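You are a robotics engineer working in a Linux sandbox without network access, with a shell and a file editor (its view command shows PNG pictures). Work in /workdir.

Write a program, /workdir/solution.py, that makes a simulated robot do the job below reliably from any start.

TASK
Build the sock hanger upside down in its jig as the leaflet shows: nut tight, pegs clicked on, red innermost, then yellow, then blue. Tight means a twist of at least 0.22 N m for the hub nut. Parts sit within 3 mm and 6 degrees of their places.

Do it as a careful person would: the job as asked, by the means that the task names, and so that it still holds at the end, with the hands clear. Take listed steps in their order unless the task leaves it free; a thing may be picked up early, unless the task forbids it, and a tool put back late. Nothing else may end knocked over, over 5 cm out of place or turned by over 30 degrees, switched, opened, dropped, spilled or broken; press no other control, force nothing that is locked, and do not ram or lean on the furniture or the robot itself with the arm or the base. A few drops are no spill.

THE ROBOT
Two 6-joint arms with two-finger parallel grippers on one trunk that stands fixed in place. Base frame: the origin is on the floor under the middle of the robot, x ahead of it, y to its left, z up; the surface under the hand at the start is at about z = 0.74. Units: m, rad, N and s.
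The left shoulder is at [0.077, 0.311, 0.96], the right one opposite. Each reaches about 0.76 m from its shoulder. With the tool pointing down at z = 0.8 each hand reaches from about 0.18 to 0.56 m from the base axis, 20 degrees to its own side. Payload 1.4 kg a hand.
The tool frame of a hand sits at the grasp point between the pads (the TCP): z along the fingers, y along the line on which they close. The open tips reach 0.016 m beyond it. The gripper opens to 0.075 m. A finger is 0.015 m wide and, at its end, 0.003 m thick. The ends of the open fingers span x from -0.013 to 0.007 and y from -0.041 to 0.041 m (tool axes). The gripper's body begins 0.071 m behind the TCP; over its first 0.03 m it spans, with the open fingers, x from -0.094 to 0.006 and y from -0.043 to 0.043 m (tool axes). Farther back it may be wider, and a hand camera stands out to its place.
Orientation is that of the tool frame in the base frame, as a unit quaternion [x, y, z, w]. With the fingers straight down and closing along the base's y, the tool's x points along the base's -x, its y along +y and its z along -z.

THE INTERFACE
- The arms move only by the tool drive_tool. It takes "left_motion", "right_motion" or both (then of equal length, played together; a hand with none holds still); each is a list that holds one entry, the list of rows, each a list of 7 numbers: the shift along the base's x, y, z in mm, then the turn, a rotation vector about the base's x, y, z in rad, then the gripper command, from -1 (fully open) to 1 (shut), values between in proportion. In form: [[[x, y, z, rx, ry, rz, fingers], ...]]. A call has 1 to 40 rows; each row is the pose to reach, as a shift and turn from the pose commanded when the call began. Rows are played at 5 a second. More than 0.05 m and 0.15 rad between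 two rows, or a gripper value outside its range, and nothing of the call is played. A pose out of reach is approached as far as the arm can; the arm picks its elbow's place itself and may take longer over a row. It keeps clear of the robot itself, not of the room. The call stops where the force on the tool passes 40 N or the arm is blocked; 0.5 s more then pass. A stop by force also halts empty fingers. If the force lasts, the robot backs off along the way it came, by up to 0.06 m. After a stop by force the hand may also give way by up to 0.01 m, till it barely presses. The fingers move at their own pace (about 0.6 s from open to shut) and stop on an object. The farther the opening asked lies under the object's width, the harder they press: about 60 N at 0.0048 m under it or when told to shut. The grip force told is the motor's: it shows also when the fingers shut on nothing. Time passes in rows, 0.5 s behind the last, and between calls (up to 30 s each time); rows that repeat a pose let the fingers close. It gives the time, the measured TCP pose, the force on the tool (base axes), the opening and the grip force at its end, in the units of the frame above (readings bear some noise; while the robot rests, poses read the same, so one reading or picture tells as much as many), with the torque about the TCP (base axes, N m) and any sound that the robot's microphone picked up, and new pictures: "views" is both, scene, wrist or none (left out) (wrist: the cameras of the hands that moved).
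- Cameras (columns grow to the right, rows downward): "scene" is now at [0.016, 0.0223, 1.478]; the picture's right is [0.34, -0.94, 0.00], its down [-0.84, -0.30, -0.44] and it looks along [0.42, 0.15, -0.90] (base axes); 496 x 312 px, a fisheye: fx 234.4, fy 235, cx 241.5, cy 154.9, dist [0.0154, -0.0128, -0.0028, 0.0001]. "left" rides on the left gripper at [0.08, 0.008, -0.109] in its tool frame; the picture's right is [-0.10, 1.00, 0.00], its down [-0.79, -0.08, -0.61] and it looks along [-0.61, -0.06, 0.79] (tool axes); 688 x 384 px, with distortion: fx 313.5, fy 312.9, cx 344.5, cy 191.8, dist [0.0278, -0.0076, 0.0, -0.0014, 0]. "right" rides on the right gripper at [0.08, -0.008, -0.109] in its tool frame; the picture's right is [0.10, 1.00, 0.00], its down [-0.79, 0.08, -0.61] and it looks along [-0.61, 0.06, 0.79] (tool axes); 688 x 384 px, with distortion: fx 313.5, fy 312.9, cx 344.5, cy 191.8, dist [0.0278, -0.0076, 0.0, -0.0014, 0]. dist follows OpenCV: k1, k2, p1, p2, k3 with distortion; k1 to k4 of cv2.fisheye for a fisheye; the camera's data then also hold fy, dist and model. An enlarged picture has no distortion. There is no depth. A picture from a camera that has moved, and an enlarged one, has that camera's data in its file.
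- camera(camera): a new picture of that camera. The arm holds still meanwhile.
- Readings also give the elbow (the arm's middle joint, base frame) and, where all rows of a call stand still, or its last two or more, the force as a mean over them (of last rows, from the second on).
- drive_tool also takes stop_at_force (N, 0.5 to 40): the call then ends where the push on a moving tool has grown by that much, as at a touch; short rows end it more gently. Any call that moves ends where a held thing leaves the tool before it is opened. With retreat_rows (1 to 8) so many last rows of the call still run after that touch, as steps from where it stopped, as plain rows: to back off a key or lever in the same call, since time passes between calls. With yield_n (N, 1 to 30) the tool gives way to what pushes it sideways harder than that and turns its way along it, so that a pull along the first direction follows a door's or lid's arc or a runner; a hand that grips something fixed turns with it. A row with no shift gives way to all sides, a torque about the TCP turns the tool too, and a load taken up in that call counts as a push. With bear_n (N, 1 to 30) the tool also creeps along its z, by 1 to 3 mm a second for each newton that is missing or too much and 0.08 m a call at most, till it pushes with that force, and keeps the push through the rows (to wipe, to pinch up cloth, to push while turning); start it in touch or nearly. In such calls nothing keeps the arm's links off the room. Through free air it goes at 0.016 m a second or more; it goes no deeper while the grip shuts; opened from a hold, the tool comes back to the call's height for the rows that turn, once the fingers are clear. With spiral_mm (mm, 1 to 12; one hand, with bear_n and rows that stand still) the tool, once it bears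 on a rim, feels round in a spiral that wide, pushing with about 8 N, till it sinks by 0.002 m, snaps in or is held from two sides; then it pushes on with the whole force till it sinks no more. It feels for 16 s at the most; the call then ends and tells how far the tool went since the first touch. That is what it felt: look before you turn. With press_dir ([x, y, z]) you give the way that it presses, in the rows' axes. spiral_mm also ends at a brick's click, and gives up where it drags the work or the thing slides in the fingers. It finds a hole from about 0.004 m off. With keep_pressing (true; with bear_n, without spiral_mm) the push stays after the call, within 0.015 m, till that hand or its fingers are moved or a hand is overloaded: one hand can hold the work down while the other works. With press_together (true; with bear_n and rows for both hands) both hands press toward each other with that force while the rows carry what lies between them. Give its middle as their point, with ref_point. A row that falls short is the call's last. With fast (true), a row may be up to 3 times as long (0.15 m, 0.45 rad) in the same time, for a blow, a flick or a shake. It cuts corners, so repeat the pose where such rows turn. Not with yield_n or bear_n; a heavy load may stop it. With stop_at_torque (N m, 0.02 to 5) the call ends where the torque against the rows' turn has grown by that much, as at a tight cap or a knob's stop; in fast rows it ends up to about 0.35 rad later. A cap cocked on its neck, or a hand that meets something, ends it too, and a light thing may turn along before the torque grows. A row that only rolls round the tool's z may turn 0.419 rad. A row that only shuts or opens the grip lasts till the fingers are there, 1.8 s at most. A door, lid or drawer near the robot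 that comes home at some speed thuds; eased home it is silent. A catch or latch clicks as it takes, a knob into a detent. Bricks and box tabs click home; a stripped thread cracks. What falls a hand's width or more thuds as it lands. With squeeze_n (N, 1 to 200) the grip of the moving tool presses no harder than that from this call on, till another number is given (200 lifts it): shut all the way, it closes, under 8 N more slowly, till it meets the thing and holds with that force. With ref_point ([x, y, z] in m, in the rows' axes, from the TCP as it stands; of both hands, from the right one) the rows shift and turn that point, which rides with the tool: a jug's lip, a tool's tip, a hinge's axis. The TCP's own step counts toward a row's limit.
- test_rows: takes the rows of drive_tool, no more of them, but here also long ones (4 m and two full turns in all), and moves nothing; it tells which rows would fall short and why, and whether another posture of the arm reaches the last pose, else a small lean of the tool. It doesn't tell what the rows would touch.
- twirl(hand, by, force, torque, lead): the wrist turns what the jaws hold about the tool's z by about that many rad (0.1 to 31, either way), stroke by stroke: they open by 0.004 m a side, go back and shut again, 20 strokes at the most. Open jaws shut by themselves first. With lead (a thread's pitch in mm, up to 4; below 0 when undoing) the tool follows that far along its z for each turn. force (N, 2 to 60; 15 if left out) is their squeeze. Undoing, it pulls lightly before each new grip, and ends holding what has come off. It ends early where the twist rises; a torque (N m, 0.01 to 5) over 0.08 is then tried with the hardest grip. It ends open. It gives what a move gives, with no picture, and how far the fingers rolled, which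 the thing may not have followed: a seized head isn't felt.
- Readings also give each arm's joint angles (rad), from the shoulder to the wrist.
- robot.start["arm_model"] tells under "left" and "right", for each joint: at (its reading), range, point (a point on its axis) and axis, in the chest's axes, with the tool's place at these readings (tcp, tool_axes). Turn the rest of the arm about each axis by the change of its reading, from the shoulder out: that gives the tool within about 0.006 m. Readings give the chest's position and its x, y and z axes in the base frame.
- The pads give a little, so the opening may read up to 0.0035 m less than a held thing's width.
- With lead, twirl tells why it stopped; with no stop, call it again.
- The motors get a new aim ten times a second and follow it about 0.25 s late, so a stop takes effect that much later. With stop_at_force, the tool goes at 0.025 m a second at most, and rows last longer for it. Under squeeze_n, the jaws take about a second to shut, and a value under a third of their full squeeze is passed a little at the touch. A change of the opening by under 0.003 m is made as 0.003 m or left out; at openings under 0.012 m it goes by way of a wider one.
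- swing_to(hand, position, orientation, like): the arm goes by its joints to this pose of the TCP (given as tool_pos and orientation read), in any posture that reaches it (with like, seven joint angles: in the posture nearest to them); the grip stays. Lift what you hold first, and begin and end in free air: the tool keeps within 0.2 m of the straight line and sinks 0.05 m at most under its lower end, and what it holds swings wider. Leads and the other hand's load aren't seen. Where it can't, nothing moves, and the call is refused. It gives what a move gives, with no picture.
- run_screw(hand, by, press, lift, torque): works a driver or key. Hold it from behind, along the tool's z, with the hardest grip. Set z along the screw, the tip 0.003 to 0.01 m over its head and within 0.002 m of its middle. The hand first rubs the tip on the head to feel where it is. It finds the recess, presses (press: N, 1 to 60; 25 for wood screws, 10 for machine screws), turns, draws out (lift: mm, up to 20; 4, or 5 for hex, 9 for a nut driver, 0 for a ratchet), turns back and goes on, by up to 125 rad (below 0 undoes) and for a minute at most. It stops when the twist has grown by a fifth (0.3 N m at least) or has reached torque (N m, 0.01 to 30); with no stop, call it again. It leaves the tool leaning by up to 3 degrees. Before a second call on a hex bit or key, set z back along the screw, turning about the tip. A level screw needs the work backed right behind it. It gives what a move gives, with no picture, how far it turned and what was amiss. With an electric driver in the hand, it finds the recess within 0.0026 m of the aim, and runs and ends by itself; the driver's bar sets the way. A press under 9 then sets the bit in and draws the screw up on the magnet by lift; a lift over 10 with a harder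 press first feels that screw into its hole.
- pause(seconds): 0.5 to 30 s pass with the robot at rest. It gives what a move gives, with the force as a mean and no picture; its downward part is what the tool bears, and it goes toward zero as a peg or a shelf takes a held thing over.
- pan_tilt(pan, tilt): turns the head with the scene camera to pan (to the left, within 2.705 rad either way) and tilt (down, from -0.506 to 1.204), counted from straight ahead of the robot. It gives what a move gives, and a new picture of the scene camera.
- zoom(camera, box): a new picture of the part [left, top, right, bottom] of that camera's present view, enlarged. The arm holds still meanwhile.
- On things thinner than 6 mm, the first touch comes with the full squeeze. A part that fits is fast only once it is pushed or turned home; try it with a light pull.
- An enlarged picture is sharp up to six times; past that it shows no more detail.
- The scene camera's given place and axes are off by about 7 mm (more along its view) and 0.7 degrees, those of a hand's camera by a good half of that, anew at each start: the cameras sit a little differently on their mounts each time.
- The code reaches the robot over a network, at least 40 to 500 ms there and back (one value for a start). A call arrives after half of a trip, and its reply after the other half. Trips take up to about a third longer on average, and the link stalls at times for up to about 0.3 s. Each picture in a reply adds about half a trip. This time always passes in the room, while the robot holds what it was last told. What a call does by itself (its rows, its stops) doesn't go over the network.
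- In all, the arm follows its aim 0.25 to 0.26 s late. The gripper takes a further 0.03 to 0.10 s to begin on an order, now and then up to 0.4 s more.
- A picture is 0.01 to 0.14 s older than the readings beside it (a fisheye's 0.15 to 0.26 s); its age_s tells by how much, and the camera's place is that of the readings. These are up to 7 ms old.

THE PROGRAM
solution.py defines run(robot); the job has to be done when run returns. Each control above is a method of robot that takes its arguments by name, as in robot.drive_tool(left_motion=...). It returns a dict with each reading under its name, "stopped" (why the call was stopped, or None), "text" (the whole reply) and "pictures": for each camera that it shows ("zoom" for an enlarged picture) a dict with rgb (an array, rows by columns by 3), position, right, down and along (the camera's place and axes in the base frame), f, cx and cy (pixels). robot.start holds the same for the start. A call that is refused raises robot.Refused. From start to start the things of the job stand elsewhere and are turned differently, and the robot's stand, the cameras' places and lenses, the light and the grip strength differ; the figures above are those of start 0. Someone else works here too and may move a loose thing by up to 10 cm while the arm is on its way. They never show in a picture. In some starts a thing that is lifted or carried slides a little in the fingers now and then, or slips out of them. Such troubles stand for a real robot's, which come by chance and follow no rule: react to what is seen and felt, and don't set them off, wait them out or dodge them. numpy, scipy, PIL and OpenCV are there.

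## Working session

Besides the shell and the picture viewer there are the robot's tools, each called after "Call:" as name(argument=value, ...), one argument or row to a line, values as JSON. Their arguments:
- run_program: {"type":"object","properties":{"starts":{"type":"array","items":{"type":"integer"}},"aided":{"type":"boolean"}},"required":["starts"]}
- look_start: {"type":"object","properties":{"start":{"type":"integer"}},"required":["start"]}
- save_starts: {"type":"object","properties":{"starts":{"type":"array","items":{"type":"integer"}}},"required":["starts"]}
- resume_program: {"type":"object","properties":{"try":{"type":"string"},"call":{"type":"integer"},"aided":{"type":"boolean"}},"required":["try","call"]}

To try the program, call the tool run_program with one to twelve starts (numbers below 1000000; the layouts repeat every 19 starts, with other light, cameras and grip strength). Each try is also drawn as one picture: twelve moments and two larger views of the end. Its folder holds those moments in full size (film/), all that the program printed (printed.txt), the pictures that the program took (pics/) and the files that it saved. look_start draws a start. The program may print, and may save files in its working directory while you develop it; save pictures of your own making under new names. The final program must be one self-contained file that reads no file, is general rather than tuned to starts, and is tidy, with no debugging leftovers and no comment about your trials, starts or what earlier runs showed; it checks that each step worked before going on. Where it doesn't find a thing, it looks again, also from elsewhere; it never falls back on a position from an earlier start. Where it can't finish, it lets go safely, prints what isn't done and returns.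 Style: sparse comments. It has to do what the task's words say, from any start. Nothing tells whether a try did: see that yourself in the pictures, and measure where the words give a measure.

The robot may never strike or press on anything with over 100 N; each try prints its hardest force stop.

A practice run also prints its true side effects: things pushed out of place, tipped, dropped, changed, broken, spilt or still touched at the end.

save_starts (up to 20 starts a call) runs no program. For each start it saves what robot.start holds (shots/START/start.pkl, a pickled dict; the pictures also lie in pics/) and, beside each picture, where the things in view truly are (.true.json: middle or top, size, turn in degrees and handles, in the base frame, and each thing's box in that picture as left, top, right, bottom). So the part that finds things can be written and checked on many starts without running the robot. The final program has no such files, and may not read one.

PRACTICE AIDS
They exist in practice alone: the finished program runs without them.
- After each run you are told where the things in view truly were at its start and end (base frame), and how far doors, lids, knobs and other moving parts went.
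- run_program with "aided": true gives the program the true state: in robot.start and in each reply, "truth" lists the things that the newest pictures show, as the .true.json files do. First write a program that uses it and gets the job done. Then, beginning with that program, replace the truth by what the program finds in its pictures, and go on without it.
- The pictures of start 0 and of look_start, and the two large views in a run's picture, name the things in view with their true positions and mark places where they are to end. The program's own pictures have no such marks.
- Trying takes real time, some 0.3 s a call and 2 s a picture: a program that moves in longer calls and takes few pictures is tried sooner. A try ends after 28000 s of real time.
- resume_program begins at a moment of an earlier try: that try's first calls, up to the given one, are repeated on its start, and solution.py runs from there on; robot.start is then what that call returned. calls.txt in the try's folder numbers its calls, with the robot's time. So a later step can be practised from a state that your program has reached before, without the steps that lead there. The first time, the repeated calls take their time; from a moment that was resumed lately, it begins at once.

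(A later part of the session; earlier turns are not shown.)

```bash
cd /workdir && cat src/h_hold.py
```

```text
# ---------------------------------------------------------------- picking up and putting down

def in_frame(cov, frame, T):
    """A covariance of the pose T, given along the axes of another frame."""
    return moved_spread(cov, inv(T) @ frame)


def draw_from(rng, cov, scale=1.0):
    return twist(scale * rng.multivariate_normal(np.zeros(6), cov))


def surprise(T, prior, cov):
    v = untwist(inv(prior) @ T)
    return v @ np.linalg.solve(cov, v)


def slipping(thing, mm, degrees):
    """How a held thing may have shifted: it slides along the pads, and a round one rolls between them."""
    cov = in_frame(spread(mm, 0.3, mm, 0.5, degrees, 0.5), shift(z=0.009), thing.in_hand)
    return cov + spread(0, 0, 0, 0, 0, 2 * degrees * (thing.model in (HOOK, HUB)))


class Handler(Cell):
    def look(self, hand, subjects, movers, close=None, rough=False):
        """Fits the camera, the subjects (bodies that stand for the movers) and what the hand holds to new pictures."""
        pictures = [hand.picture()]
        expected, cov = hand.camera()[0], hand.camera_spread()
        if close is not None:
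            pictures.append(hand.picture(apply(inv(expected), close), 2.6))
        bodies = subjects + [self.structure(*movers), self.fingers(hand, weight=0), self.others(hand.tool()[:3, 3], *movers)]
        held = self.find_held(hand, pictures, expected, bodies) if hand.held else None
        bodies += [held] if held else []
        best, rng, scores = None, np.random.default_rng(0), []
        for attempt in range(12):
            scale = min(1, 0.5 * max(0, attempt - 1))
            camera = expected @ draw_from(rng, cov, 1.5 * scale)
            for b in subjects:
                b.T = b.prior @ draw_from(rng, b.cov, scale)
                if rough:
                    self.slide_body(pictures[0], camera, bodies, b, 45)
            if rough or attempt:
                camera = fit(pictures[:1], camera, 2 * cov, bodies, (24, 18, 12, 9), expected)[0]
            camera, seen_cov = fit(pictures, camera, cov, bodies, (10, 7, 5, 4, 3, 3), expected)
            shown = [b for b in bodies if b.seen > 15]
            scores.append(sum((b.match - 0.3) * b.seen for b in shown) - 0.3 * surprise(camera, expected, cov))
            if scores[-1] == max(scores):
                best = camera, seen_cov, [dict(vars(b)) for b in bodies]
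            if all(b.match > 0.62 for b in shown) or sum(s > 0.97 * max(scores) for s in scores) > 2:
                break
        camera, seen_cov, states = best
        for b, state in zip(bodies, states):
            vars(b).update(state)
        log('  look', mmdeg(untwist(inv(expected) @ camera)), ' '.join(f'{b.match:.2f}/{b.seen:.0f}' for b in bodies if b.weight), attempt,  # DEBUG
            *[mmdeg(untwist(inv(b.prior) @ b.T)) for b in subjects])  # DEBUG
        for p in pictures: show(p, camera, bodies, 'look')  # DEBUG
        if all(b.match > 0.45 for b in bodies if b.seen > 15):
            hand.learn(camera, seen_cov)
        if held:
            log('    held', mmdeg(untwist(inv(hand.held.in_hand) @ hand.lens @ held.T)), 'sd', mmdeg(np.sqrt(np.diag(held.post))))  # DEBUG
            hand.held.in_hand = hand.lens @ held.T
        return pictures, camera, bodies

    def slide_body(self, picture, camera, bodies, body, span):
        """Shifts a body, level, to where its edges fit best."""
        centre = np.mean([apply(body.T @ T, m.centre) for m, T in body.parts], axis=0)
        ray = camera[:3, :3] @ apply(inv(camera @ slide(picture, camera, bodies, [body], span)), centre)
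        body.T = pose(camera[:3, 3] + ray * (centre[2] - camera[2, 3]) / ray[2] - centre) @ body.T

    def find_held(self, hand, pictures, camera, bodies):
        """The held thing as a body that rides with the camera; it is searched for if it has slid."""
        thing = hand.held
        rng, found = np.random.default_rng(0), []
        for attempt in range(25):
            size = min(attempt, 6)
            body = Body(thing.model, inv(hand.lens) @ thing.in_hand, slipping(thing, 1 + 1.5 * size, 2 + 3 * size), rides=True)
            around = [body, self.fingers(hand, weight=0)]
            if attempt:
                body.T = body.prior @ draw_from(rng, body.cov, 0.7 * (attempt > 1))
                fit(pictures[:1], camera, np.eye(6), around, (30, 22, 16, 12, 9))
            fit(pictures, camera, np.eye(6), around, (10, 7, 5, 4, 3))
            found.append(((body.match - 0.3) * body.seen, body))
            if body.match > 0.58:
                break
        body = max(found, key=lambda f: f[0])[1]
        if attempt: log('    slid?', attempt, round(body.match, 2), round(found[0][1].match, 2))  # DEBUG
        return body

    def find_loose(self, hand, thing, rough):
        """Looks at a thing from close by; a peg in a rack is found by way of its rack."""
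        group = [t for t in self.things if thing.rack and thing.rack in (t, t.rack)] or [thing]
        centre = np.mean([apply(t.T, t.model.centre) for t in group], axis=0)
        frame = pose(np.r_[centre[:2], TABLE])
        doubt = spread(10, 10, 0.3, 0.2, 0.2, 3) if rough else spread(2, 2, 0.3, 0.2, 0.2, 2)
        body = Body([(t.model, inv(frame) @ t.T) for t in group], frame, doubt)
        pictures, camera, bodies = self.look(hand, [body], group, rough=rough)
        if body.match < 0.45 and (rough or body.seen > 15):
            raise Lost(f'the {thing.name} is not where it was')
        for t in group:
            t.T = body.T @ inv(frame) @ t.T
        if rough and thing.model is ARM:
            rivals = [Body(ARM, thing.T @ shift(x=x * MM) @ turn(*a * thing.T[2, :3]), spread(8, 1, 1, 0.3, 0.3, 0.3))
                      for x, a in product(range(-90, 91, 15), (0, np.pi))]
            for rival in rivals:
                fit(pictures, camera, EXACT, [rival] + bodies[2:], (12, 7, 4))
            best = max(rivals, key=lambda b: (b.match - 0.4) * b.seen)
            if np.linalg.norm(untwist(inv(thing.T) @ best.T) * [1, 1, 1, 0.1, 0.1, 0.1]) > 6 * MM and best.match > body.match:
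                log('  RIVAL', mmdeg(untwist(inv(thing.T) @ best.T)), best.match, body.match)  # DEBUG
                thing.T = best.T
                raise Trouble('an arm lies otherwise than it seemed')

    def move(self, hand, *goals, pace=0.015):
        path = hand.line(*goals)
        if path is None:
            raise Trouble('a pose is out of reach')
        if hand.follow(path, pace):
            raise Lost(f'the {hand.side} arm was stopped on its way')

    def hover(self, hand, thing, grasp):
        way = station(hand, self.room(thing), thing.T, grasp, thing.model, slack=0)
        if way is None:
            raise Trouble(f'the {thing.name} cannot be taken as planned')
        return shift(z=way[1]) @ thing.T @ grasp.T

    def approach(self, hand, thing, grasp):
        """Comes over the thing, looking first from a height at which nothing can be in the way."""
        hover, points = self.hover(hand, thing, grasp), hand_skin(grasp.opening)
        lack = max(0, TABLE + CRUISE - apply(hover, points)[:, 2].min())
        lookout = hover @ shift(z=lack / hover[2, 2])
        q = hand.solve(lookout, slack=0.02) if self.room().depth(apply(lookout, points), CLOSE) < 0 else None
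        self.go(hand, hand.raised(hand.solve(hover, slack=-0.1), lack) if q is None else q)
        self.find_loose(hand, thing, True)
        hover = self.hover(hand, thing, grasp)
        if np.linalg.norm(hover[:3, 3] - hand.tool()[:3, 3]) > 0.04:
            self.go(hand, hand.solve(hover, slack=-0.1))
            self.find_loose(hand, thing, False)
            hover = self.hover(hand, thing, grasp)
        return hover

    def pick(self, hand, thing, grasp):
        hand.grip = 1 - 2 * grasp.opening / FULL_OPEN
        hover = self.approach(hand, thing, grasp)
        height = hover[2, 3] - (thing.T @ grasp.T)[2, 3]
        self.move(hand, shift(z=-0.008) @ hover, thing.T @ grasp.T)
        log('  down', mmdeg(untwist(inv(thing.T @ grasp.T) @ hand.tool())))  # DEBUG
        for _ in range(3):
            hand.align(np.eye(4), thing.T @ grasp.T, (1.5, 1.0, 1.3, 2, 2, 2), 6)
            self.find_loose(hand, thing, False)
            miss = untwist(inv(thing.T @ grasp.T) @ hand.tool())
            log('  at grasp', mmdeg(miss), hand.nudges)  # DEBUG
            if np.abs(miss[:3]).max() < 2.5 * MM:
                break
        hand.set_grip(0)
        off = untwist(inv(hand.tool()) @ thing.T @ grasp.T) * [1, 0, 1, 0, 1, 0]
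        log('  gripped', hand.opening / MM, mmdeg(off))  # DEBUG
        if abs(hand.opening + 1.2 * MM - grasp.width) > 3.5 * MM:
            hand.set_grip(grasp.opening)
            self.rise(hand, height)
            raise Lost(f'the {thing.name} was not caught')
        self.things.remove(thing)
        thing.grasp, thing.in_hand, thing.rack = grasp, twist(off) @ inv(grasp.T), None
        hand.held = thing
        self.rise(hand, height)

    def carry(self, hand, goal):
        self.go(hand, hand.solve(goal @ inv(hand.held.in_hand), slack=0))

    def peephole(self, hand, hover, spot):
        """The nearest pose to the hovering one from which neither the hand nor its load hides the spot."""
        thing, room = hand.held, self.room()
        points = np.vstack([hand_skin(hand.opening), apply(thing.in_hand, SKINS[thing.model])])
        marks = spot + np.vstack([circle(5, 0, n=6), circle(5, -9, n=6)]) * MM
        for far, way, rise in product((0, 0.012, 0.024, 0.036, 0.05), np.arange(8) * np.pi / 4, (0, 0.02)):
            T = shift(far * np.cos(way), far * np.sin(way), rise) @ hover
            tool = T @ inv(thing.in_hand)
            back = inv(tool @ hand.lens)
            X = apply(back, marks)
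            placed = [(thing.model, back @ T)] + [(m, back @ tool @ offset) for m, offset in hand.parts()]
            if (np.abs(X[:, :2] / X[:, 2:]) < (0.9, 0.56)).all() and unhidden(X, placed).all() \
                    and room.depth(apply(tool, points), CLOSE) < 0 and hand.solve(tool, hand.q) is not None:
                return T
        return hover

    def aim_at(self, hand, goal, mouth, lift, gap, tolerance):
        """Holds the thing's mouth a gap over where it will engage, on the arc along which the shoulder lowers it."""
        target = shift(z=lift) @ goal @ pose(mouth)
        way = hand.sinking(target[:3, 3])[0]
        frame = pose(target[:3, 3] - gap * way, turn(*np.cross(UP, -unit(way)))[:3, :3] @ goal[:3, :3])
        point = hand.held.in_hand @ pose(mouth, goal[:3, :3].T @ frame[:3, :3])
        before = untwist(inv(frame) @ hand.tool() @ point)
        if np.linalg.norm(before[:2]) > 8 * MM:
            self.move(hand, shift(z=0.008) @ frame @ inv(point), frame @ inv(point), pace=0.012)
        elif np.linalg.norm(before[:3]) > 5 * MM:
            self.move(hand, frame @ inv(point), pace=0.012)
        hand.align(point, frame, tolerance, 10)
        log('  aim', mmdeg(before), '->', mmdeg(untwist(inv(frame) @ hand.tool() @ point)), hand.nudges)  # DEBUG
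        return np.abs(before / np.repeat([MM, DEG], 3) / tolerance).max()

    def offset(self, hand, goal):
        return untwist(inv(goal) @ hand.tool() @ hand.held.in_hand)

    def height(self, hand, goal, mouth):
        return apply(hand.tool() @ hand.held.in_hand, mouth)[2] - apply(goal, mouth)[2]

    def sink(self, hand, goal, mouth, height):
        """Lowers the held thing by the shoulder alone till its mouth is so high over the goal, or meets something."""
        q = hand.q.copy()
        q[1] += hand.sinking(apply(hand.tool() @ hand.held.in_hand, mouth))[1] * (self.height(hand, goal, mouth) - height)
        rest, push = hand.leading(np.zeros(6)), hand.leading(np.eye(6)[1])
        first = hand.q + rest + 0.8 * (push - rest)
        hand.play([first + (q + push - first) * k / 4 for k in (0, 1, 2, 3, 4, 4)])
        log('  sunk', mmdeg(self.offset(hand, goal)), hand.force)  # DEBUG

    def press(self, hand, goal, mouth, height, force):
        hand.push(shift(z=height) @ goal @ inv(hand.held.in_hand), apply(goal, mouth), -force * UP)
        log('  pressed', force, mmdeg(self.offset(hand, goal)), hand.force)  # DEBUG
        return self.height(hand, goal, mouth)

    def let_go(self, hand):
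        thing = hand.held
        hand.relax()
        thing.T, hand.held = hand.tool() @ thing.in_hand, None
        self.things.append(thing)
        hand.set_grip(thing.grasp.opening)

    def lay_down(self, hand, T, height):
        thing = hand.held
        self.carry(hand, shift(z=height) @ T)
        self.move(hand, shift(z=3 * MM) @ T @ inv(thing.in_hand))
        hand.align(thing.in_hand, T, (4, 4, 4, 2, 2, 2), 2)
        if thing.model is PEG:
            self.press(hand, T, np.zeros(3), 0, 1)
        self.let_go(hand)
        self.rise(hand, height)
```

```bash
cd /workdir && cat src/i_job.py src/z_debug.py
```

```text
# ---------------------------------------------------------------- planning the moves

class Seat:
    """How a part goes on: its mouth engages so many mm above its place, and the hand comes in from `rise` mm above."""

    def __init__(self, mouth, lift, rise, tolerance, doubt):
        self.mouth, self.lift, self.rise = np.array(mouth) * MM, lift * MM, rise * MM
        self.tolerance, self.doubt = np.array(tolerance), spread(*doubt)


SEATS = {HOOK: Seat((0, 0, -63), 63, 80, (1.2, 0.7, 2.5, 1, 1.5, 1), (0.8, 0.6, 0.15, 0.2, 0.2, 1)),
         HUB: Seat((0, 0, 0), 28, 44, (0.45, 0.45, 2, 1, 1, 0.8), (0.7, 0.7, 0.15, 0.3, 0.3, 2)),
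         ARM: Seat((ARM_HOLE, 0, 0), 10, 28, (0.5, 0.5, 2, 1.2, 0.8, 0.5), (0.5, 0.5, 0.15, 0.4, 0.1, 0.2)),
         NUT: Seat((0, 0, 0), 12, 30, (0.45, 0.45, 2, 0.8, 0.8, 10), (0.5, 0.5, 0.3, 0.3, 0.3, 1)),
         PEG: Seat((0, 0, 0), 9, 26, (0.5, 0.5, 2, 1.2, 1.2, 1.5), (0.5, 0.5, 0.3, 0.5, 0.5, 2))}
Way = namedtuple('Way', 'cost height which')


class Planner(Handler):
    def __init__(self, robot):
        super().__init__(robot)
        self.tried = Counter()
        self.rng = np.random.default_rng(0)

    def holds(self, model, makeshift=False):
        return list(product(self.hands, GRASPS[model] + MAKESHIFTS.get(model, []) * makeshift))

    def stations(self, room, model, poses, holds, rise=0.03):
        """The best way for each hand and grasp that can serve one of the poses."""
        found = {}
        for hand, grasp in holds:
            ways = [Way(*way, k) for k, T in enumerate(poses) for way in [station(hand, room, T, grasp, model, rise)] if way]
            if ways:
                found[hand, grasp] = min(ways)
        return found

    def picks(self, thing, makeshift=False):
        ways = self.stations(self.room(thing), thing.model, alike(thing.model, thing.T), self.holds(thing.model, makeshift))
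        return {hold: way._replace(cost=way.cost + hold[1].cost + 0.5 * self.tried[hold]) for hold, way in ways.items()}

    def blind(self, hand, grasp, model):
        """Whether the hand's camera misses the mouth of a part that is held this way."""
        back = inv(grasp.T @ hand.lens)
        X = apply(back, [SEATS[model].mouth - 0.004 * UP])
        return abs(X[0, 1] / X[0, 2]) > 0.58 or not unhidden(X, [(m, back @ grasp.T @ T) for m, T in hand.parts(grasp.width)])[0]

    def choose(self, things, puts):
        """Pairs things with places, whose stations are given; returns the next thing, place, hold and pick, or None."""
        picks = [self.picks(t) for t in things]
        costs, holds = np.full((len(picks), len(puts)), 50.0), {}
        for (i, pick), (j, put) in product(enumerate(picks), enumerate(puts)):
            for hold in filter(put.get, pick):
                cost = pick[hold].cost + put[hold].cost + 0.7 * self.blind(*hold, things[i].model)
                if cost < costs[i, j]:
                    costs[i, j], holds[i, j] = cost, hold
        pairs = [p for p in zip(*linear_sum_assignment(costs)) if p in holds]
        if not pairs:
            return None
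        i, j = min(pairs, key=lambda p: (holds[p][0] is not self.active, -costs[p]))
        return things[i], j, holds[i, j], picks[i][holds[i, j]]

    def take(self, thing, hold, way):
        thing.T = alike(thing.model, thing.T)[way.which]
        self.tried[hold] += 1
        self.use(hold[0])
        self.pick(hold[0], thing, hold[1])

    def free_spots(self, thing, room, count):
        """Poses in which to let the thing go on a bare part of the table, each with the pose that it will come to."""
        upright = thing.kind.rests[0][0]
        rests = [(T, T) for T, _ in thing.kind.rests] if thing.model in (HOOK, PEG) else [(upright, upright)]
        if thing.model is ARM:
            rests += [(shift(z=0.007) @ resting(ARM, roll), upright) for roll in (-30, 30)]
        for k in range(count):
            x, y, yaw = self.rng.uniform((0.22, -0.55, 0), (0.56, 0.55, 2 * np.pi))
            T, settled = (flat(x, y, TABLE, yaw) @ rest for rest in rests[k % len(rests)])
            if room.depth(apply(T, SKINS[thing.model]) * [1, 1, 0] + (TABLE + 1.4 * WIDE) * UP, WIDE) < 0:
                yield T, settled

    def detour(self, thing, puts):
        """Lays a thing down so that it can be taken in a way that brings it to one of the places."""
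        model, room, picks = thing.model, self.room(thing), self.picks(thing, True)
        useful = [hold for hold in self.holds(model) if any(hold in put for put in puts)]
        options = []
        for T, settled in self.free_spots(thing, room, 1500 if picks else 0):
            first = self.stations(room, model, alike(model, T), picks)
            if first:
                hold = min(first, key=lambda h: first[h].cost + picks[h].cost)
                then = [way.cost + h[1].cost + min(put[h].cost for put in puts if h in put)
                        for h, way in self.stations(room, model, alike(model, settled), useful).items()]
                risk = (T is not settled and not np.allclose(T, settled)) + (model is PEG and lean_of(T) < 0.1)
                cost = picks[hold].cost + first[hold].cost + 2 * risk + (min(then) + 3 / len(then) if then else 50)
                options.append((cost, hold, alike(model, T)[first[hold].which], first[hold].height, settled))
            if sum(o[0] < 50 for o in options) > 12:
                break
        if not options:
            return False
        cost, hold, T, height, settled = min(options, key=lambda o: o[0])
        log('DETOUR', thing.name, hold[0].side, round(cost, 1), T[:3, 3] / MM, 'lean', lean_of(T) / DEG, len(options))  # DEBUG
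        self.take(thing, hold, picks[hold])
        self.lay_down(hold[0], T, height)
        thing.T = settled
        return True

    def put_aside(self, hand):
        """Lays down what the hand holds, however it sits in the fingers."""
        thing, room = hand.held, self.room()
        grasp = Grasp(inv(thing.in_hand), thing.grasp.width / MM, 10, 0)
        options = [(way[0] + 2 * np.linalg.norm(U[:2, 3] - hand.tool()[:2, 3]) + 2 * (not np.allclose(T, settled)), U, way[1])
                   for T, settled in self.free_spots(thing, room, 600) for U in alike(thing.model, T)[:4]
                   for way in [station(hand, room, U, grasp, thing.model)] if way]
        if not options:
            raise Trouble(f'there is no place to lay the {thing.name} down')
        self.lay_down(hand, *min(options, key=lambda o: o[0])[1:])


# ---------------------------------------------------------------- the job

HOOK_LEVEL, HUB_LEVEL, ARM_LEVEL, TOP_LEVEL = (TABLE + z * MM for z in (78, 83, 87, 99))
PITCH = 1.25 * MM
NUT_TWIST = 0.42
HOPS = [(0, 0)] * 2 + [p[:2] for p in circle(1.3, 0, n=5)] + [p[:2] for p in circle(2.4, 0, n=5)]


def quarter(k):
    return turn(z=k * np.pi / 2)


class Job(Planner):
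    def prepare(self):
        for hand in self.hands:
            self.find_fingers(hand)
            hand.follow([PARKED])
        self.first_survey()
        for hand in self.hands[::-1]:
            self.use(hand)
            self.calibrate(hand)

    # ------------------------------------------------------------ where the parts go

    def on_stem(self, z, yaw):
        return flat(*apply(self.named('hook', True)[0].T, [0, 0, 0.03])[:2], z, yaw)

    def arm_place(self, hub, k):
        cradle = apply(self.jig.T @ quarter(k), [0.16, 0, 0])
        pins = [apply(hub.T @ quarter(j), np.array([HUB_PIN, 0, 14]) * MM) for j in range(4)]
        pin = min(pins, key=lambda p: np.linalg.norm(p - cradle))
        return flat(*pin[:2], ARM_LEVEL, np.arctan2(*(cradle - pin)[1::-1])) @ shift(x=-ARM_HOLE * MM)

    def peg_place(self, arm, stud, k):
        return flat(*apply(arm.T, np.array([stud, 0, 20]) * MM)[:2], TOP_LEVEL, yaw_of(arm.T)) @ quarter(k)

    def places(self, name):
        """For each place of such a part: the part under it, and functions that give its equivalent poses."""
        yaws = yaw_of(self.jig.T) + np.arange(4) * np.pi / 2
        if name == 'hook':
            return [(None, [partial(flat, *self.jig.T[:2, 3], HOOK_LEVEL, yaw) for yaw in yaws[::2]])]
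        if name == 'hub':
            return [(hook, [partial(self.on_stem, HUB_LEVEL, yaw) for yaw in yaws]) for hook in self.named('hook', True)]
        if name == 'arm':
            return [(hub, [partial(self.arm_place, hub, k)]) for hub in self.named('hub', True) for k in range(4)]
        if name == 'nut':
            poses = [partial(self.on_stem, TOP_LEVEL, yaw_of(T)) for T in alike(NUT, np.eye(4))]
            return [(hook, poses) for hook in self.named('hook', True)]
        stud = STUDS[PEG_COLOURS.index(name.split()[0])]
        return [(arm, [partial(self.peg_place, arm, stud, k) for k in (0, 2)]) for arm in self.named('arm', True)]

    # ------------------------------------------------------------ putting a part on

    def look_at_seat(self, hand, base, close=None):
        """Measures the part that the next one goes on."""
        if base is None:
            self.look(hand, [], [], close)
            return
        body = Body(base.model, base.T, base.doubt)
        self.look(hand, [body], [base], close)
        if body.match > 0.45:
            base.T, base.doubt = body.T, body.post + 0.05 * SEATS[base.model].doubt

    def engage(self, hand, place, base, height):
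        """Brings the held part's mouth onto what it goes on."""
        model = hand.held.model
        seat = SEATS[model]
        for attempt, hop in enumerate(HOPS):
            def aim(ease):
                return self.aim_at(hand, shift(*np.array(hop) * MM) @ place(), seat.mouth, seat.lift, (3 + ease) * MM, ease * seat.tolerance)

            if base:
                base.doubt = SEATS[base.model].doubt
            spot = apply(shift(z=seat.lift) @ place(), seat.mouth)
            if attempt < 2:
                hover = shift(z=height) @ place()
                peep = attempt or model in (HUB, NUT)
                self.carry(hand, self.peephole(hand, hover, spot) if peep else hover)
                self.look_at_seat(hand, base, spot if peep else None)
            aim(3)
            for _ in range(3):
                self.look_at_seat(hand, base, spot)
                if aim(1) < 4:
                    break
            self.sink(hand, place(), seat.mouth, seat.lift - 4 * MM)
            left = self.press(hand, place(), seat.mouth, seat.lift - 6 * MM, 7 if model is PEG else 2)
            if left < seat.lift - (2.3 if model is NUT else 3.5) * MM:
                return
            log('  MISSED')  # DEBUG
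            self.rise(hand, 0.012)
        raise Trouble(f'the {hand.held.name} would not go on')

    def click_on(self, hand, place):
        for force in (14, 21, 27, 33):
            if 'snap' in hand.reply['text']:
                return
            self.press(hand, place(), np.zeros(3), -2 * MM, force)

    def check(self, hand, thing, goal):
        """Looks whether a part that has been let go sits in its place."""
        body = Body(thing.model, goal, spread(1, 1, 2, 2, 2, 3))
        self.look(hand, [body], [thing], apply(goal, thing.model.centre))
        off, thing.T = untwist(inv(goal) @ body.T), body.T
        log('  PLACED', thing.name, mmdeg(off), round(body.match, 2), round(body.seen), truth(thing))  # DEBUG
        if body.match < 0.4:
            raise Lost(f'the {thing.name} did not stay in its place')
        if off[2] > 2.2 * MM or np.abs(off[:2]).max() > 3.5 * MM or np.abs(off[3:5]).max() > 4.5 * DEG:
            raise Trouble(f'the {thing.name} does not sit right')
        sure = SEATS[thing.model].doubt * 4
        thing.T, thing.fixed = goal @ twist(sure @ np.linalg.solve(sure + body.post, off) * [1, 1, 0, 0, 0, 1]), True

    def mount(self, name, places):
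        model, room = KINDS[name].model, self.room()
        if not self.named(name, False):
            raise Lost(f'no {name} was found')
        puts = [self.sweeps(room, [f() for f in poses]) if model is NUT else
                self.stations(room, model, [f() for f in poses], self.holds(model), SEATS[model].rise) for _, poses in places]
        plan = self.choose(self.named(name, False), puts)
        if plan is None:
            if not any(self.detour(thing, puts) for thing in self.named(name, False)):
                raise Lost(f'the {name} lies where it cannot be taken')
            return
        thing, j, hold, pick = plan
        hand, put, (base, poses) = hold[0], puts[j][hold], places[j]
        first, span = put.which if model is NUT else (put.which, 0)
        place = poses[first]
        log('MOUNT', name, hand.side, 'from', thing.T[:2, 3] / MM, 'to', place()[:2, 3] / MM, 'costs %.1f %.1f' % (pick.cost, put.cost), 'at', hold[1].T[:3, 3] / MM, 'tilt', round(np.arccos(-hold[1].T[2, 2]) / DEG))  # DEBUG
        self.take(thing, hold, pick)
        self.engage(hand, place, base, put.height)
        if model is PEG:
            self.click_on(hand, place)
        elif model is not NUT:
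            self.press(hand, place(), SEATS[model].mouth, 0, 3)
        clicked = model is PEG and 'snap' in hand.reply['text']
        self.let_go(hand)
        if model is NUT:
            self.screw_down(hand, thing, yaw_of(place()), span)
        self.rise(hand, 0.035)
        if clicked:
            thing.T, thing.fixed = place(), True
        else:
            self.check(hand, thing, place())
        self.tried[hold] -= 1
        del places[j]

    # ------------------------------------------------------------ the nut

    def sweeps(self, room, poses):
        """Ways to work the nut; each tells at which pose its stroke begins, and how long that is."""
        found = {}
        for hand, grasp in self.holds(NUT):
            ways = [station(hand, room, T, grasp, NUT, SEATS[NUT].rise) for T in poses] * 2
            rolls = [way and hand.solve(T @ grasp.T)[5] for way, T in zip(ways, poses * 2)]
            options = [Way(max(w[0] for w in ways[k:k + n + 1]) + 20 / n, ways[k][1], (k, n * 2 * np.pi / len(poses)))
                       for k, n in product(range(len(poses)), range(3, 13))
                       if all(ways[k:k + n + 1]) and np.abs(np.diff(rolls[k:k + n + 1])).max() < 1]
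            if options:
                found[hand, grasp] = min(options)
        return found

    def arc(self, hand, nut, yaws, drop=0.0):
        """Joint way points that take the fingers round the nut."""
        path, q = [], hand.q
        for yaw, z in np.linspace((yaws[0], 0), (yaws[1], -drop), 2 + int(abs(yaws[1] - yaws[0]) / 0.055)):
            q = hand.solve(flat(*nut.T[:3, 3] + z * UP, yaw) @ nut.grasp.T, q, slack=-0.02)
            if q is None:
                raise Trouble('a pose is out of reach')
            path.append(q)
        return path

    def come_round(self, hand, nut, yaw, span, to):
        """Opens the fingers, which stand somewhere on the stroke, and turns them to another yaw."""
        middle = yaw - span / 2
        now = middle + wrap(yaw_of(hand.tool() @ inv(nut.grasp.T)) - middle)
        log('  stroke', round((yaw - now) / DEG), 'opening', hand.opening, mmdeg(untwist(inv(flat(*nut.T[:3, 3], now)) @ hand.tool() @ inv(nut.grasp.T))))  # DEBUG
        hand.relax()
        hand.set_grip(nut.grasp.opening, squeeze_n=200)
        hand.follow(self.arc(hand, nut, (now, to)), 0.04)

    def tighten(self, hand, nut, yaw, span):
        """Turns on in small steps with the hardest grip, till the wrist's give shows the twist."""
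        hand.align(np.eye(4), flat(*nut.T[:3, 3], yaw) @ nut.grasp.T, (1, 1, 1.2, 1.5, 1.5, 5), 4)
        hand.set_grip(0)
        path = self.arc(hand, nut, (yaw, yaw - span))
        for before, q in zip(path, path[1:]):
            lead = hand.leading(np.where(np.abs(q - before) > 0.004, q - before, 0))
            hand.play([q + lead] * 2)
            torque = STIFFNESS[5] * abs(q[5] - hand.q[5])
            log('  twist', round(torque, 2), hand.reply[hand.side + '_wrist_torque'], hand.opening)  # DEBUG
            if torque > NUT_TWIST:
                return True
        return False

    def screw_down(self, hand, nut, yaw, span):
        nut.T = self.on_stem(min(nut.T[2, 3], TOP_LEVEL + 8 * MM), 0)
        last = np.inf
        for stroke in range(int(70 / span)):
            drop = min(PITCH * span / (2 * np.pi), nut.T[2, 3] - TOP_LEVEL)
            hand.set_grip(0, squeeze_n=14)
            stopped = hand.follow(self.arc(hand, nut, (yaw, yaw - span), drop), 0.033, push=-2.5 * UP, stop_at_torque=0.1)
            nut.T[2, 3] -= drop
            self.come_round(hand, nut, yaw, span, yaw)
            if stopped or stroke % 3 == 0:
                body = Body(NUT, nut.T, spread(1, 1, 3, 2, 2, 1))
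                self.look(hand, [body], [nut], nut.T[:3, 3])
                if body.match < 0.4 or lean_of(body.T) > 5 * DEG:
                    self.rise(hand, 0.035)
                    raise Lost('the nut did not stay on the stem')
                z = body.T[2, 3]
                log('  nut z', round((z - TOP_LEVEL) / MM, 2), truth(nut))  # DEBUG
                nut.T = flat(*body.T[:2, 3], max(z, TOP_LEVEL), 0)
                if z < TOP_LEVEL + 1.2 * MM and (stopped or z > last - 0.4 * MM):
                    tight = self.tighten(hand, nut, yaw, min(span, 0.9))
                    if tight:
                        hand.relax()
                        hand.set_grip(nut.grasp.opening)
                        return
                    self.come_round(hand, nut, yaw, span, yaw)
                last = z
        raise Trouble('the nut does not get tight')

    # ------------------------------------------------------------ the whole of it

    def recover(self, trouble):
        if self.active and self.active.held:
            self.put_aside(self.active)
        if isinstance(trouble, Lost):
            self.survey_again()

    def mount_all(self, name):
        places, trouble = self.places(name), None
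        places = [p for p in places if all(np.linalg.norm(t.T[:2, 3] - p[1][0]()[:2, 3]) > 0.01 for t in self.named(name, True))]  # DEBUG
        for _ in range(len(places) + 10):
            if not places:
                return
            try:
                if trouble:
                    self.recover(trouble)
                self.mount(name, places)
                trouble = None
            except Trouble as new:
                trouble = new
                log('TROUBLE', type(new).__name__, new)  # DEBUG
            save(self, self.robot.calls)  # DEBUG
        if places:
            raise trouble or Trouble(f'a {name} could not be brought to its place')

    def stand_clear(self):
        for _ in range(3):
            try:
                self.recover(None)
                return self.use(None)
            except (Trouble, self.robot.Refused) as trouble:
                print(f'While clearing the hands: {trouble}.')


def run(robot):
    robot = Counted(robot)  # DEBUG
    job = Job(robot)
    try:
        job.prepare()
        save(job, robot.calls)  # DEBUG
        for name in PARTS:
            job.mount_all(name)
        print('The sock hanger is built.')
    except (Trouble, robot.Refused) as trouble:
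        left = [f'{n - len(job.named(name, True))} x {name}' for name, n in PARTS.items() if len(job.named(name, True)) < n]
        print(f'Stopped because {trouble}. Not fitted: {", ".join(left)}.')
    job.stand_clear()
    last_look(job)  # DEBUG
import pickle,json,time,os
np.set_printoptions(precision=2, suppress=True, linewidth=200)
def mmdeg(v): return np.round(np.array(v)/np.repeat([MM,DEG],3),2)
SHOWN=[0]; ROBOT=[None]; T_REAL=time.time()
def overlay(picture,camera,bodies):
    im=picture.rgb[:,:,::-1].copy()
    ws=[b.weight for b in bodies]
    for b in bodies: b.weight=1
    for b,e,w in zip(bodies,edge_points(picture,camera,bodies),ws):
        b.weight=w
        if not len(e): continue
        M=b.in_camera(camera); d=e[:,3:6]*e[:,6:]*.25
        for p,q in zip(picture.project(apply(M,e[:,:3]-d)),picture.project(apply(M,e[:,:3]+d))):
            cv2.line(im,tuple((p*16).astype(int)),tuple((q*16).astype(int)),(0,255,0) if b.cov is not None else (255,0,255) if w else (200,200,0),1,cv2.LINE_AA,4)
    return im
def _ids():
    ids={id(m):k for k,m in dict(JIG=JIG,HOOK=HOOK,HUB=HUB,ARM=ARM,NUT=NUT,PEG=PEG,RACK=RACK,PALM=PALM).items()}
    ids.update({id(m):f'F{k}' for k,m in FINGERS.items()})
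    ids.update({id(k):'K'+n for n,k in KINDS.items()})
    return ids
def dump(o,path):
    ids=_ids()
    class P(pickle.Pickler):
        def persistent_id(s,o):
            if isinstance(o,type) and globals().get(o.__name__) is o and o.__module__==Job.__module__: return 'C'+o.__name__
            if isinstance(o,Counted): return 'ROBOT0'
            if isinstance(o,Picture): return 'P%d'%getattr(o,'index',-1)
            if isinstance(o,dict) and 'pictures' in o: return 'D%f'%o.get('clock',0)
            return ids.get(id(o))
    with open(path,'wb') as f: P(f).dump(o)
def undump(path,robot=None,pic=lambda k:k):
    class U(pickle.Unpickler):
        def persistent_load(s,k):
            if k=='ROBOT0': return robot
            if k in globals(): return globals()[k]
            return KINDS[k[1:]] if k[0]=='K' else FINGERS[int(k[1:])] if k[0]=='F' else pic(int(k[1:])) if k[0]=='P' else {'clock':float(k[1:])} if k[0]=='D' else globals()[k[1:]]
    return U(open(path,'rb')).load()
def show(picture,camera,bodies,name):
    SHOWN[0]+=1
    os.makedirs('d',exist_ok=True)
    dump((picture,camera,bodies),f'd/{SHOWN[0]:03d}.pkl')
def log(*a):
    with open('log.txt','a') as f: print(f'[{ROBOT[0].calls if ROBOT[0] else 0}/{SHOWN[0]}]',*a,file=f)
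def trace(hand,steps,options):
    with open('trace.txt','a') as f: print(json.dumps(dict(call=ROBOT[0].calls,side=hand.side,aims=np.round(steps[-4:],4).tolist(),n=len(steps),q0=hand.before.round(4).tolist(),q=hand.q.round(4).tolist(),f=hand.force.tolist(),tq=hand.reply[hand.side+'_wrist_torque'],grip=hand.grip,op=hand.opening,t=hand.reply['clock'],o=str(options),held=hand.held.name if hand.held else '',by=__import__('sys')._getframe(2).f_code.co_name)),file=f)
def truth(thing=None,near=None):
    L=[t for t in ROBOT[0].truth if thing is None or thing.name.split()[-1] in t['name'].split()[-1]]
    if not L: return ''
    c=apply(thing.T,thing.model.centre) if near is None else near
    t=min(L,key=lambda t:np.linalg.norm(t['centre']-c)); return f"TRUE {t['centre']} yaw {t['yaw']} tilt {t['tilt']} mine {np.round(c*1000,1)}"
def save(job,name):
    dump(job,f'state_{name}.pkl'); log('SAVED',name,'call',job.robot.calls,'sim',job.robot.clock,'real',round(time.time()-T_REAL),'cpu',round(time.process_time()))
def restore(robot,path):
    job=undump(path,robot); job.robot=robot
    for h in job.hands: h.robot=robot
    return job
class Counted:
    def __init__(s,r,calls=0): s.r=r; s.calls=calls; s.start=r.start; s.Refused=r.Refused; s.truth=[]; s.clock=0; s.pics=0; ROBOT[0]=s
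    def __getattr__(s,k):
        f=getattr(s.r,k)
        def g(**a):
            x=f(**a); s.calls+=1; s.clock=x.get('clock',s.clock)
            if x.get('truth'): s.truth=x['truth']['things'] if isinstance(x['truth'],dict) else x['truth']
            for p in x.get('pictures',{}).values(): p['index']=s.pics; s.pics+=1; open('npics','w').write(str(s.pics))
            t=[l for l in x.get('text','').split('\n') if l and not l.startswith(('clock','left_','right_','chest','head','left joints','right joints'))]
            if t and k not in ('camera','zoom','pan_tilt'): log('    TEXT',k,t)
            return x
        return g
def show_survey(survey,things):
    im=overlay(survey.view,survey.camera,[Body(t.model,t.T) for t in things])
    cv2.imwrite(f'survey_{ROBOT[0].calls}.jpg',im)
def last_look(job):
    job.robot.pan_tilt(pan=0.0,tilt=1.05)
    p=Picture(job.robot.camera(camera='scene')['pictures']['scene']); u,v=p.project(apply(inv(p.told),job.jig.T[:3,3]+.11*UP))[0].astype(int).tolist()
    cv2.imwrite('end.jpg',job.robot.zoom(camera='scene',box=[u-65,v-60,u+65,v+60])['pictures']['zoom']['rgb'][:,:,::-1])
    save(job,'end')
```

```bash
cd /workdir && cat tr.py; python3 tr.py 027_start14 495 512 | cut -c1-220; ls runs/027_start14 | head -40
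```

```text
"""tr.py RUN a b: joint-level trace (mrad)"""
import json,sys,glob,numpy as np
np.set_printoptions(precision=1,suppress=True,linewidth=200,formatter={'float':lambda x:'%5.1f'%x})
d=glob.glob('/workdir/runs/'+sys.argv[1]+'*')[0]
for t in map(json.loads,open(d+'/trace.txt')):
    if int(sys.argv[2])<=t['call']<=int(sys.argv[3]):
        A=np.array(t['aims']); q0=np.array(t['q0']); q=np.array(t['q'])
        print(t['call'],t['by'][:5],'push',(A[-2]-q0)*1e3,'moved',(q-q0)*1e3,'lag',(A[-2]-q)*1e3)
496 follo push [-13.5   2.4 100.4 -96.7 -28.1  -1.6] moved [ -2.2   1.1  53.3 -54.5  -3.3   1.1] lag [-11.3   1.3  47.1 -42.2 -24.8  -2.7]
497 align push [ -1.7  40.3  -2.5  22.1  -1.4 -26.9] moved [  1.1  28.8 -13.5  24.7  -0.2  -3.0] lag [ -2.8  11.5  11.0  -2.6  -1.2 -23.9]
498 align push [ -1.7 -24.6  -2.5 -33.5  22.6  21.1] moved [  2.0  -0.5 -12.6  -2.0  13.3  13.0] lag [ -3.7 -24.1  10.1 -31.5   9.3   8.1]
501 align push [ -1.7  30.5  -2.5  -2.2 -30.9 -35.2] moved [  0.6  24.7 -20.5   9.1  -5.9 -10.4] lag [ -2.3   5.8  18.0 -11.3 -25.0 -24.8]
502 align push [ -1.7 -53.5  64.5 -52.2 -25.3  -2.2] moved [  1.0  -9.2  25.5 -16.4  -0.1   1.0] lag [ -2.7 -44.3  39.0 -35.8 -25.2  -3.2]
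503 align push [ -1.8 -33.1  -2.5  22.9  -1.4  22.4] moved [ -0.6  -0.6 -12.0  21.3   0.0  12.3] lag [ -1.2 -32.5   9.5   1.6  -1.4  10.1]
504 align push [ -1.8 -29.2  -2.5 -33.0  -1.4 -29.8] moved [  0.5  -0.1 -13.6  -0.1   1.1  -1.4] lag [ -2.3 -29.1  11.1 -32.9  -2.5 -28.4]
505 align push [ -1.7 -51.8  66.5 -61.8  -1.4 -31.5] moved [  0.4  -1.1  29.4 -21.1   0.0  -5.3] lag [ -2.1 -50.7  37.1 -40.7  -1.4 -26.2]
506 align push [ -1.8 -41.2  -2.4  -2.1  -1.4 -29.3] moved [ -0.5  -0.4 -14.2   7.3   0.2  -5.8] lag [ -1.3 -40.8  11.8  -9.4  -1.6 -23.5]
507 align push [ -1.8 -37.4  -2.5  20.2  -1.4  22.6] moved [ -0.3  -0.4  -3.3  18.3  -1.3  13.9] lag [ -1.5 -37.0   0.8   1.9  -0.1   8.7]
508 align push [ -1.8   0.7  -2.4 -41.2  -1.4 -34.3] moved [  0.7   0.8  -5.4  -4.5   1.4  -9.4] lag [ -2.5  -0.1   3.0 -36.7  -2.8 -24.9]
509 align push [ -1.8   0.7  -2.5 -34.9  -1.4 -26.2] moved [  0.0  -0.4 -19.1   0.2   0.6  -0.7] lag [ -1.8   1.1  16.6 -35.1  -2.0 -25.5]
510 align push [ -1.8 -58.4  77.4 -67.0  -1.4  -2.1] moved [  0.0  -0.6  36.0 -25.3   0.1   0.4] lag [ -1.8 -57.8  41.4 -41.7  -1.5  -2.5]
511 sink push [ -1.8  33.7  -2.4  -2.1  -1.3  -2.1] moved [ -0.4  11.6 -13.1   3.6  -2.2   0.1] lag [ -1.4  22.1  10.7  -5.7   0.9  -2.2]
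512 push push [-13.5 -47.2 178.6 -106.9 -31.5 -29.2] moved [ -4.5 -61.0 112.2 -84.3  -5.3  -9.0] lag [ -9.0  13.8  66.4 -22.6 -26.2 -20.2]
calls.txt
d
end.jpg
film
film.png
log.txt
npics
pics
printed.txt
solution.py
state_115.pkl
state_139.pkl
state_163.pkl
state_173.pkl
state_210.pkl
state_233.pkl
state_238.pkl
state_34.pkl
state_369.pkl
state_402.pkl
state_424.pkl
state_456.pkl
state_60.pkl
state_705.pkl
state_711.pkl
state_716.pkl
state_721.pkl
state_726.pkl
state_731.pkl
state_736.pkl
state_741.pkl
state_746.pkl
state_751.pkl
state_756.pkl
state_82.pkl
state_end.pkl
survey_179.jpg
survey_244.jpg
survey_711.jpg
survey_716.jpg
```

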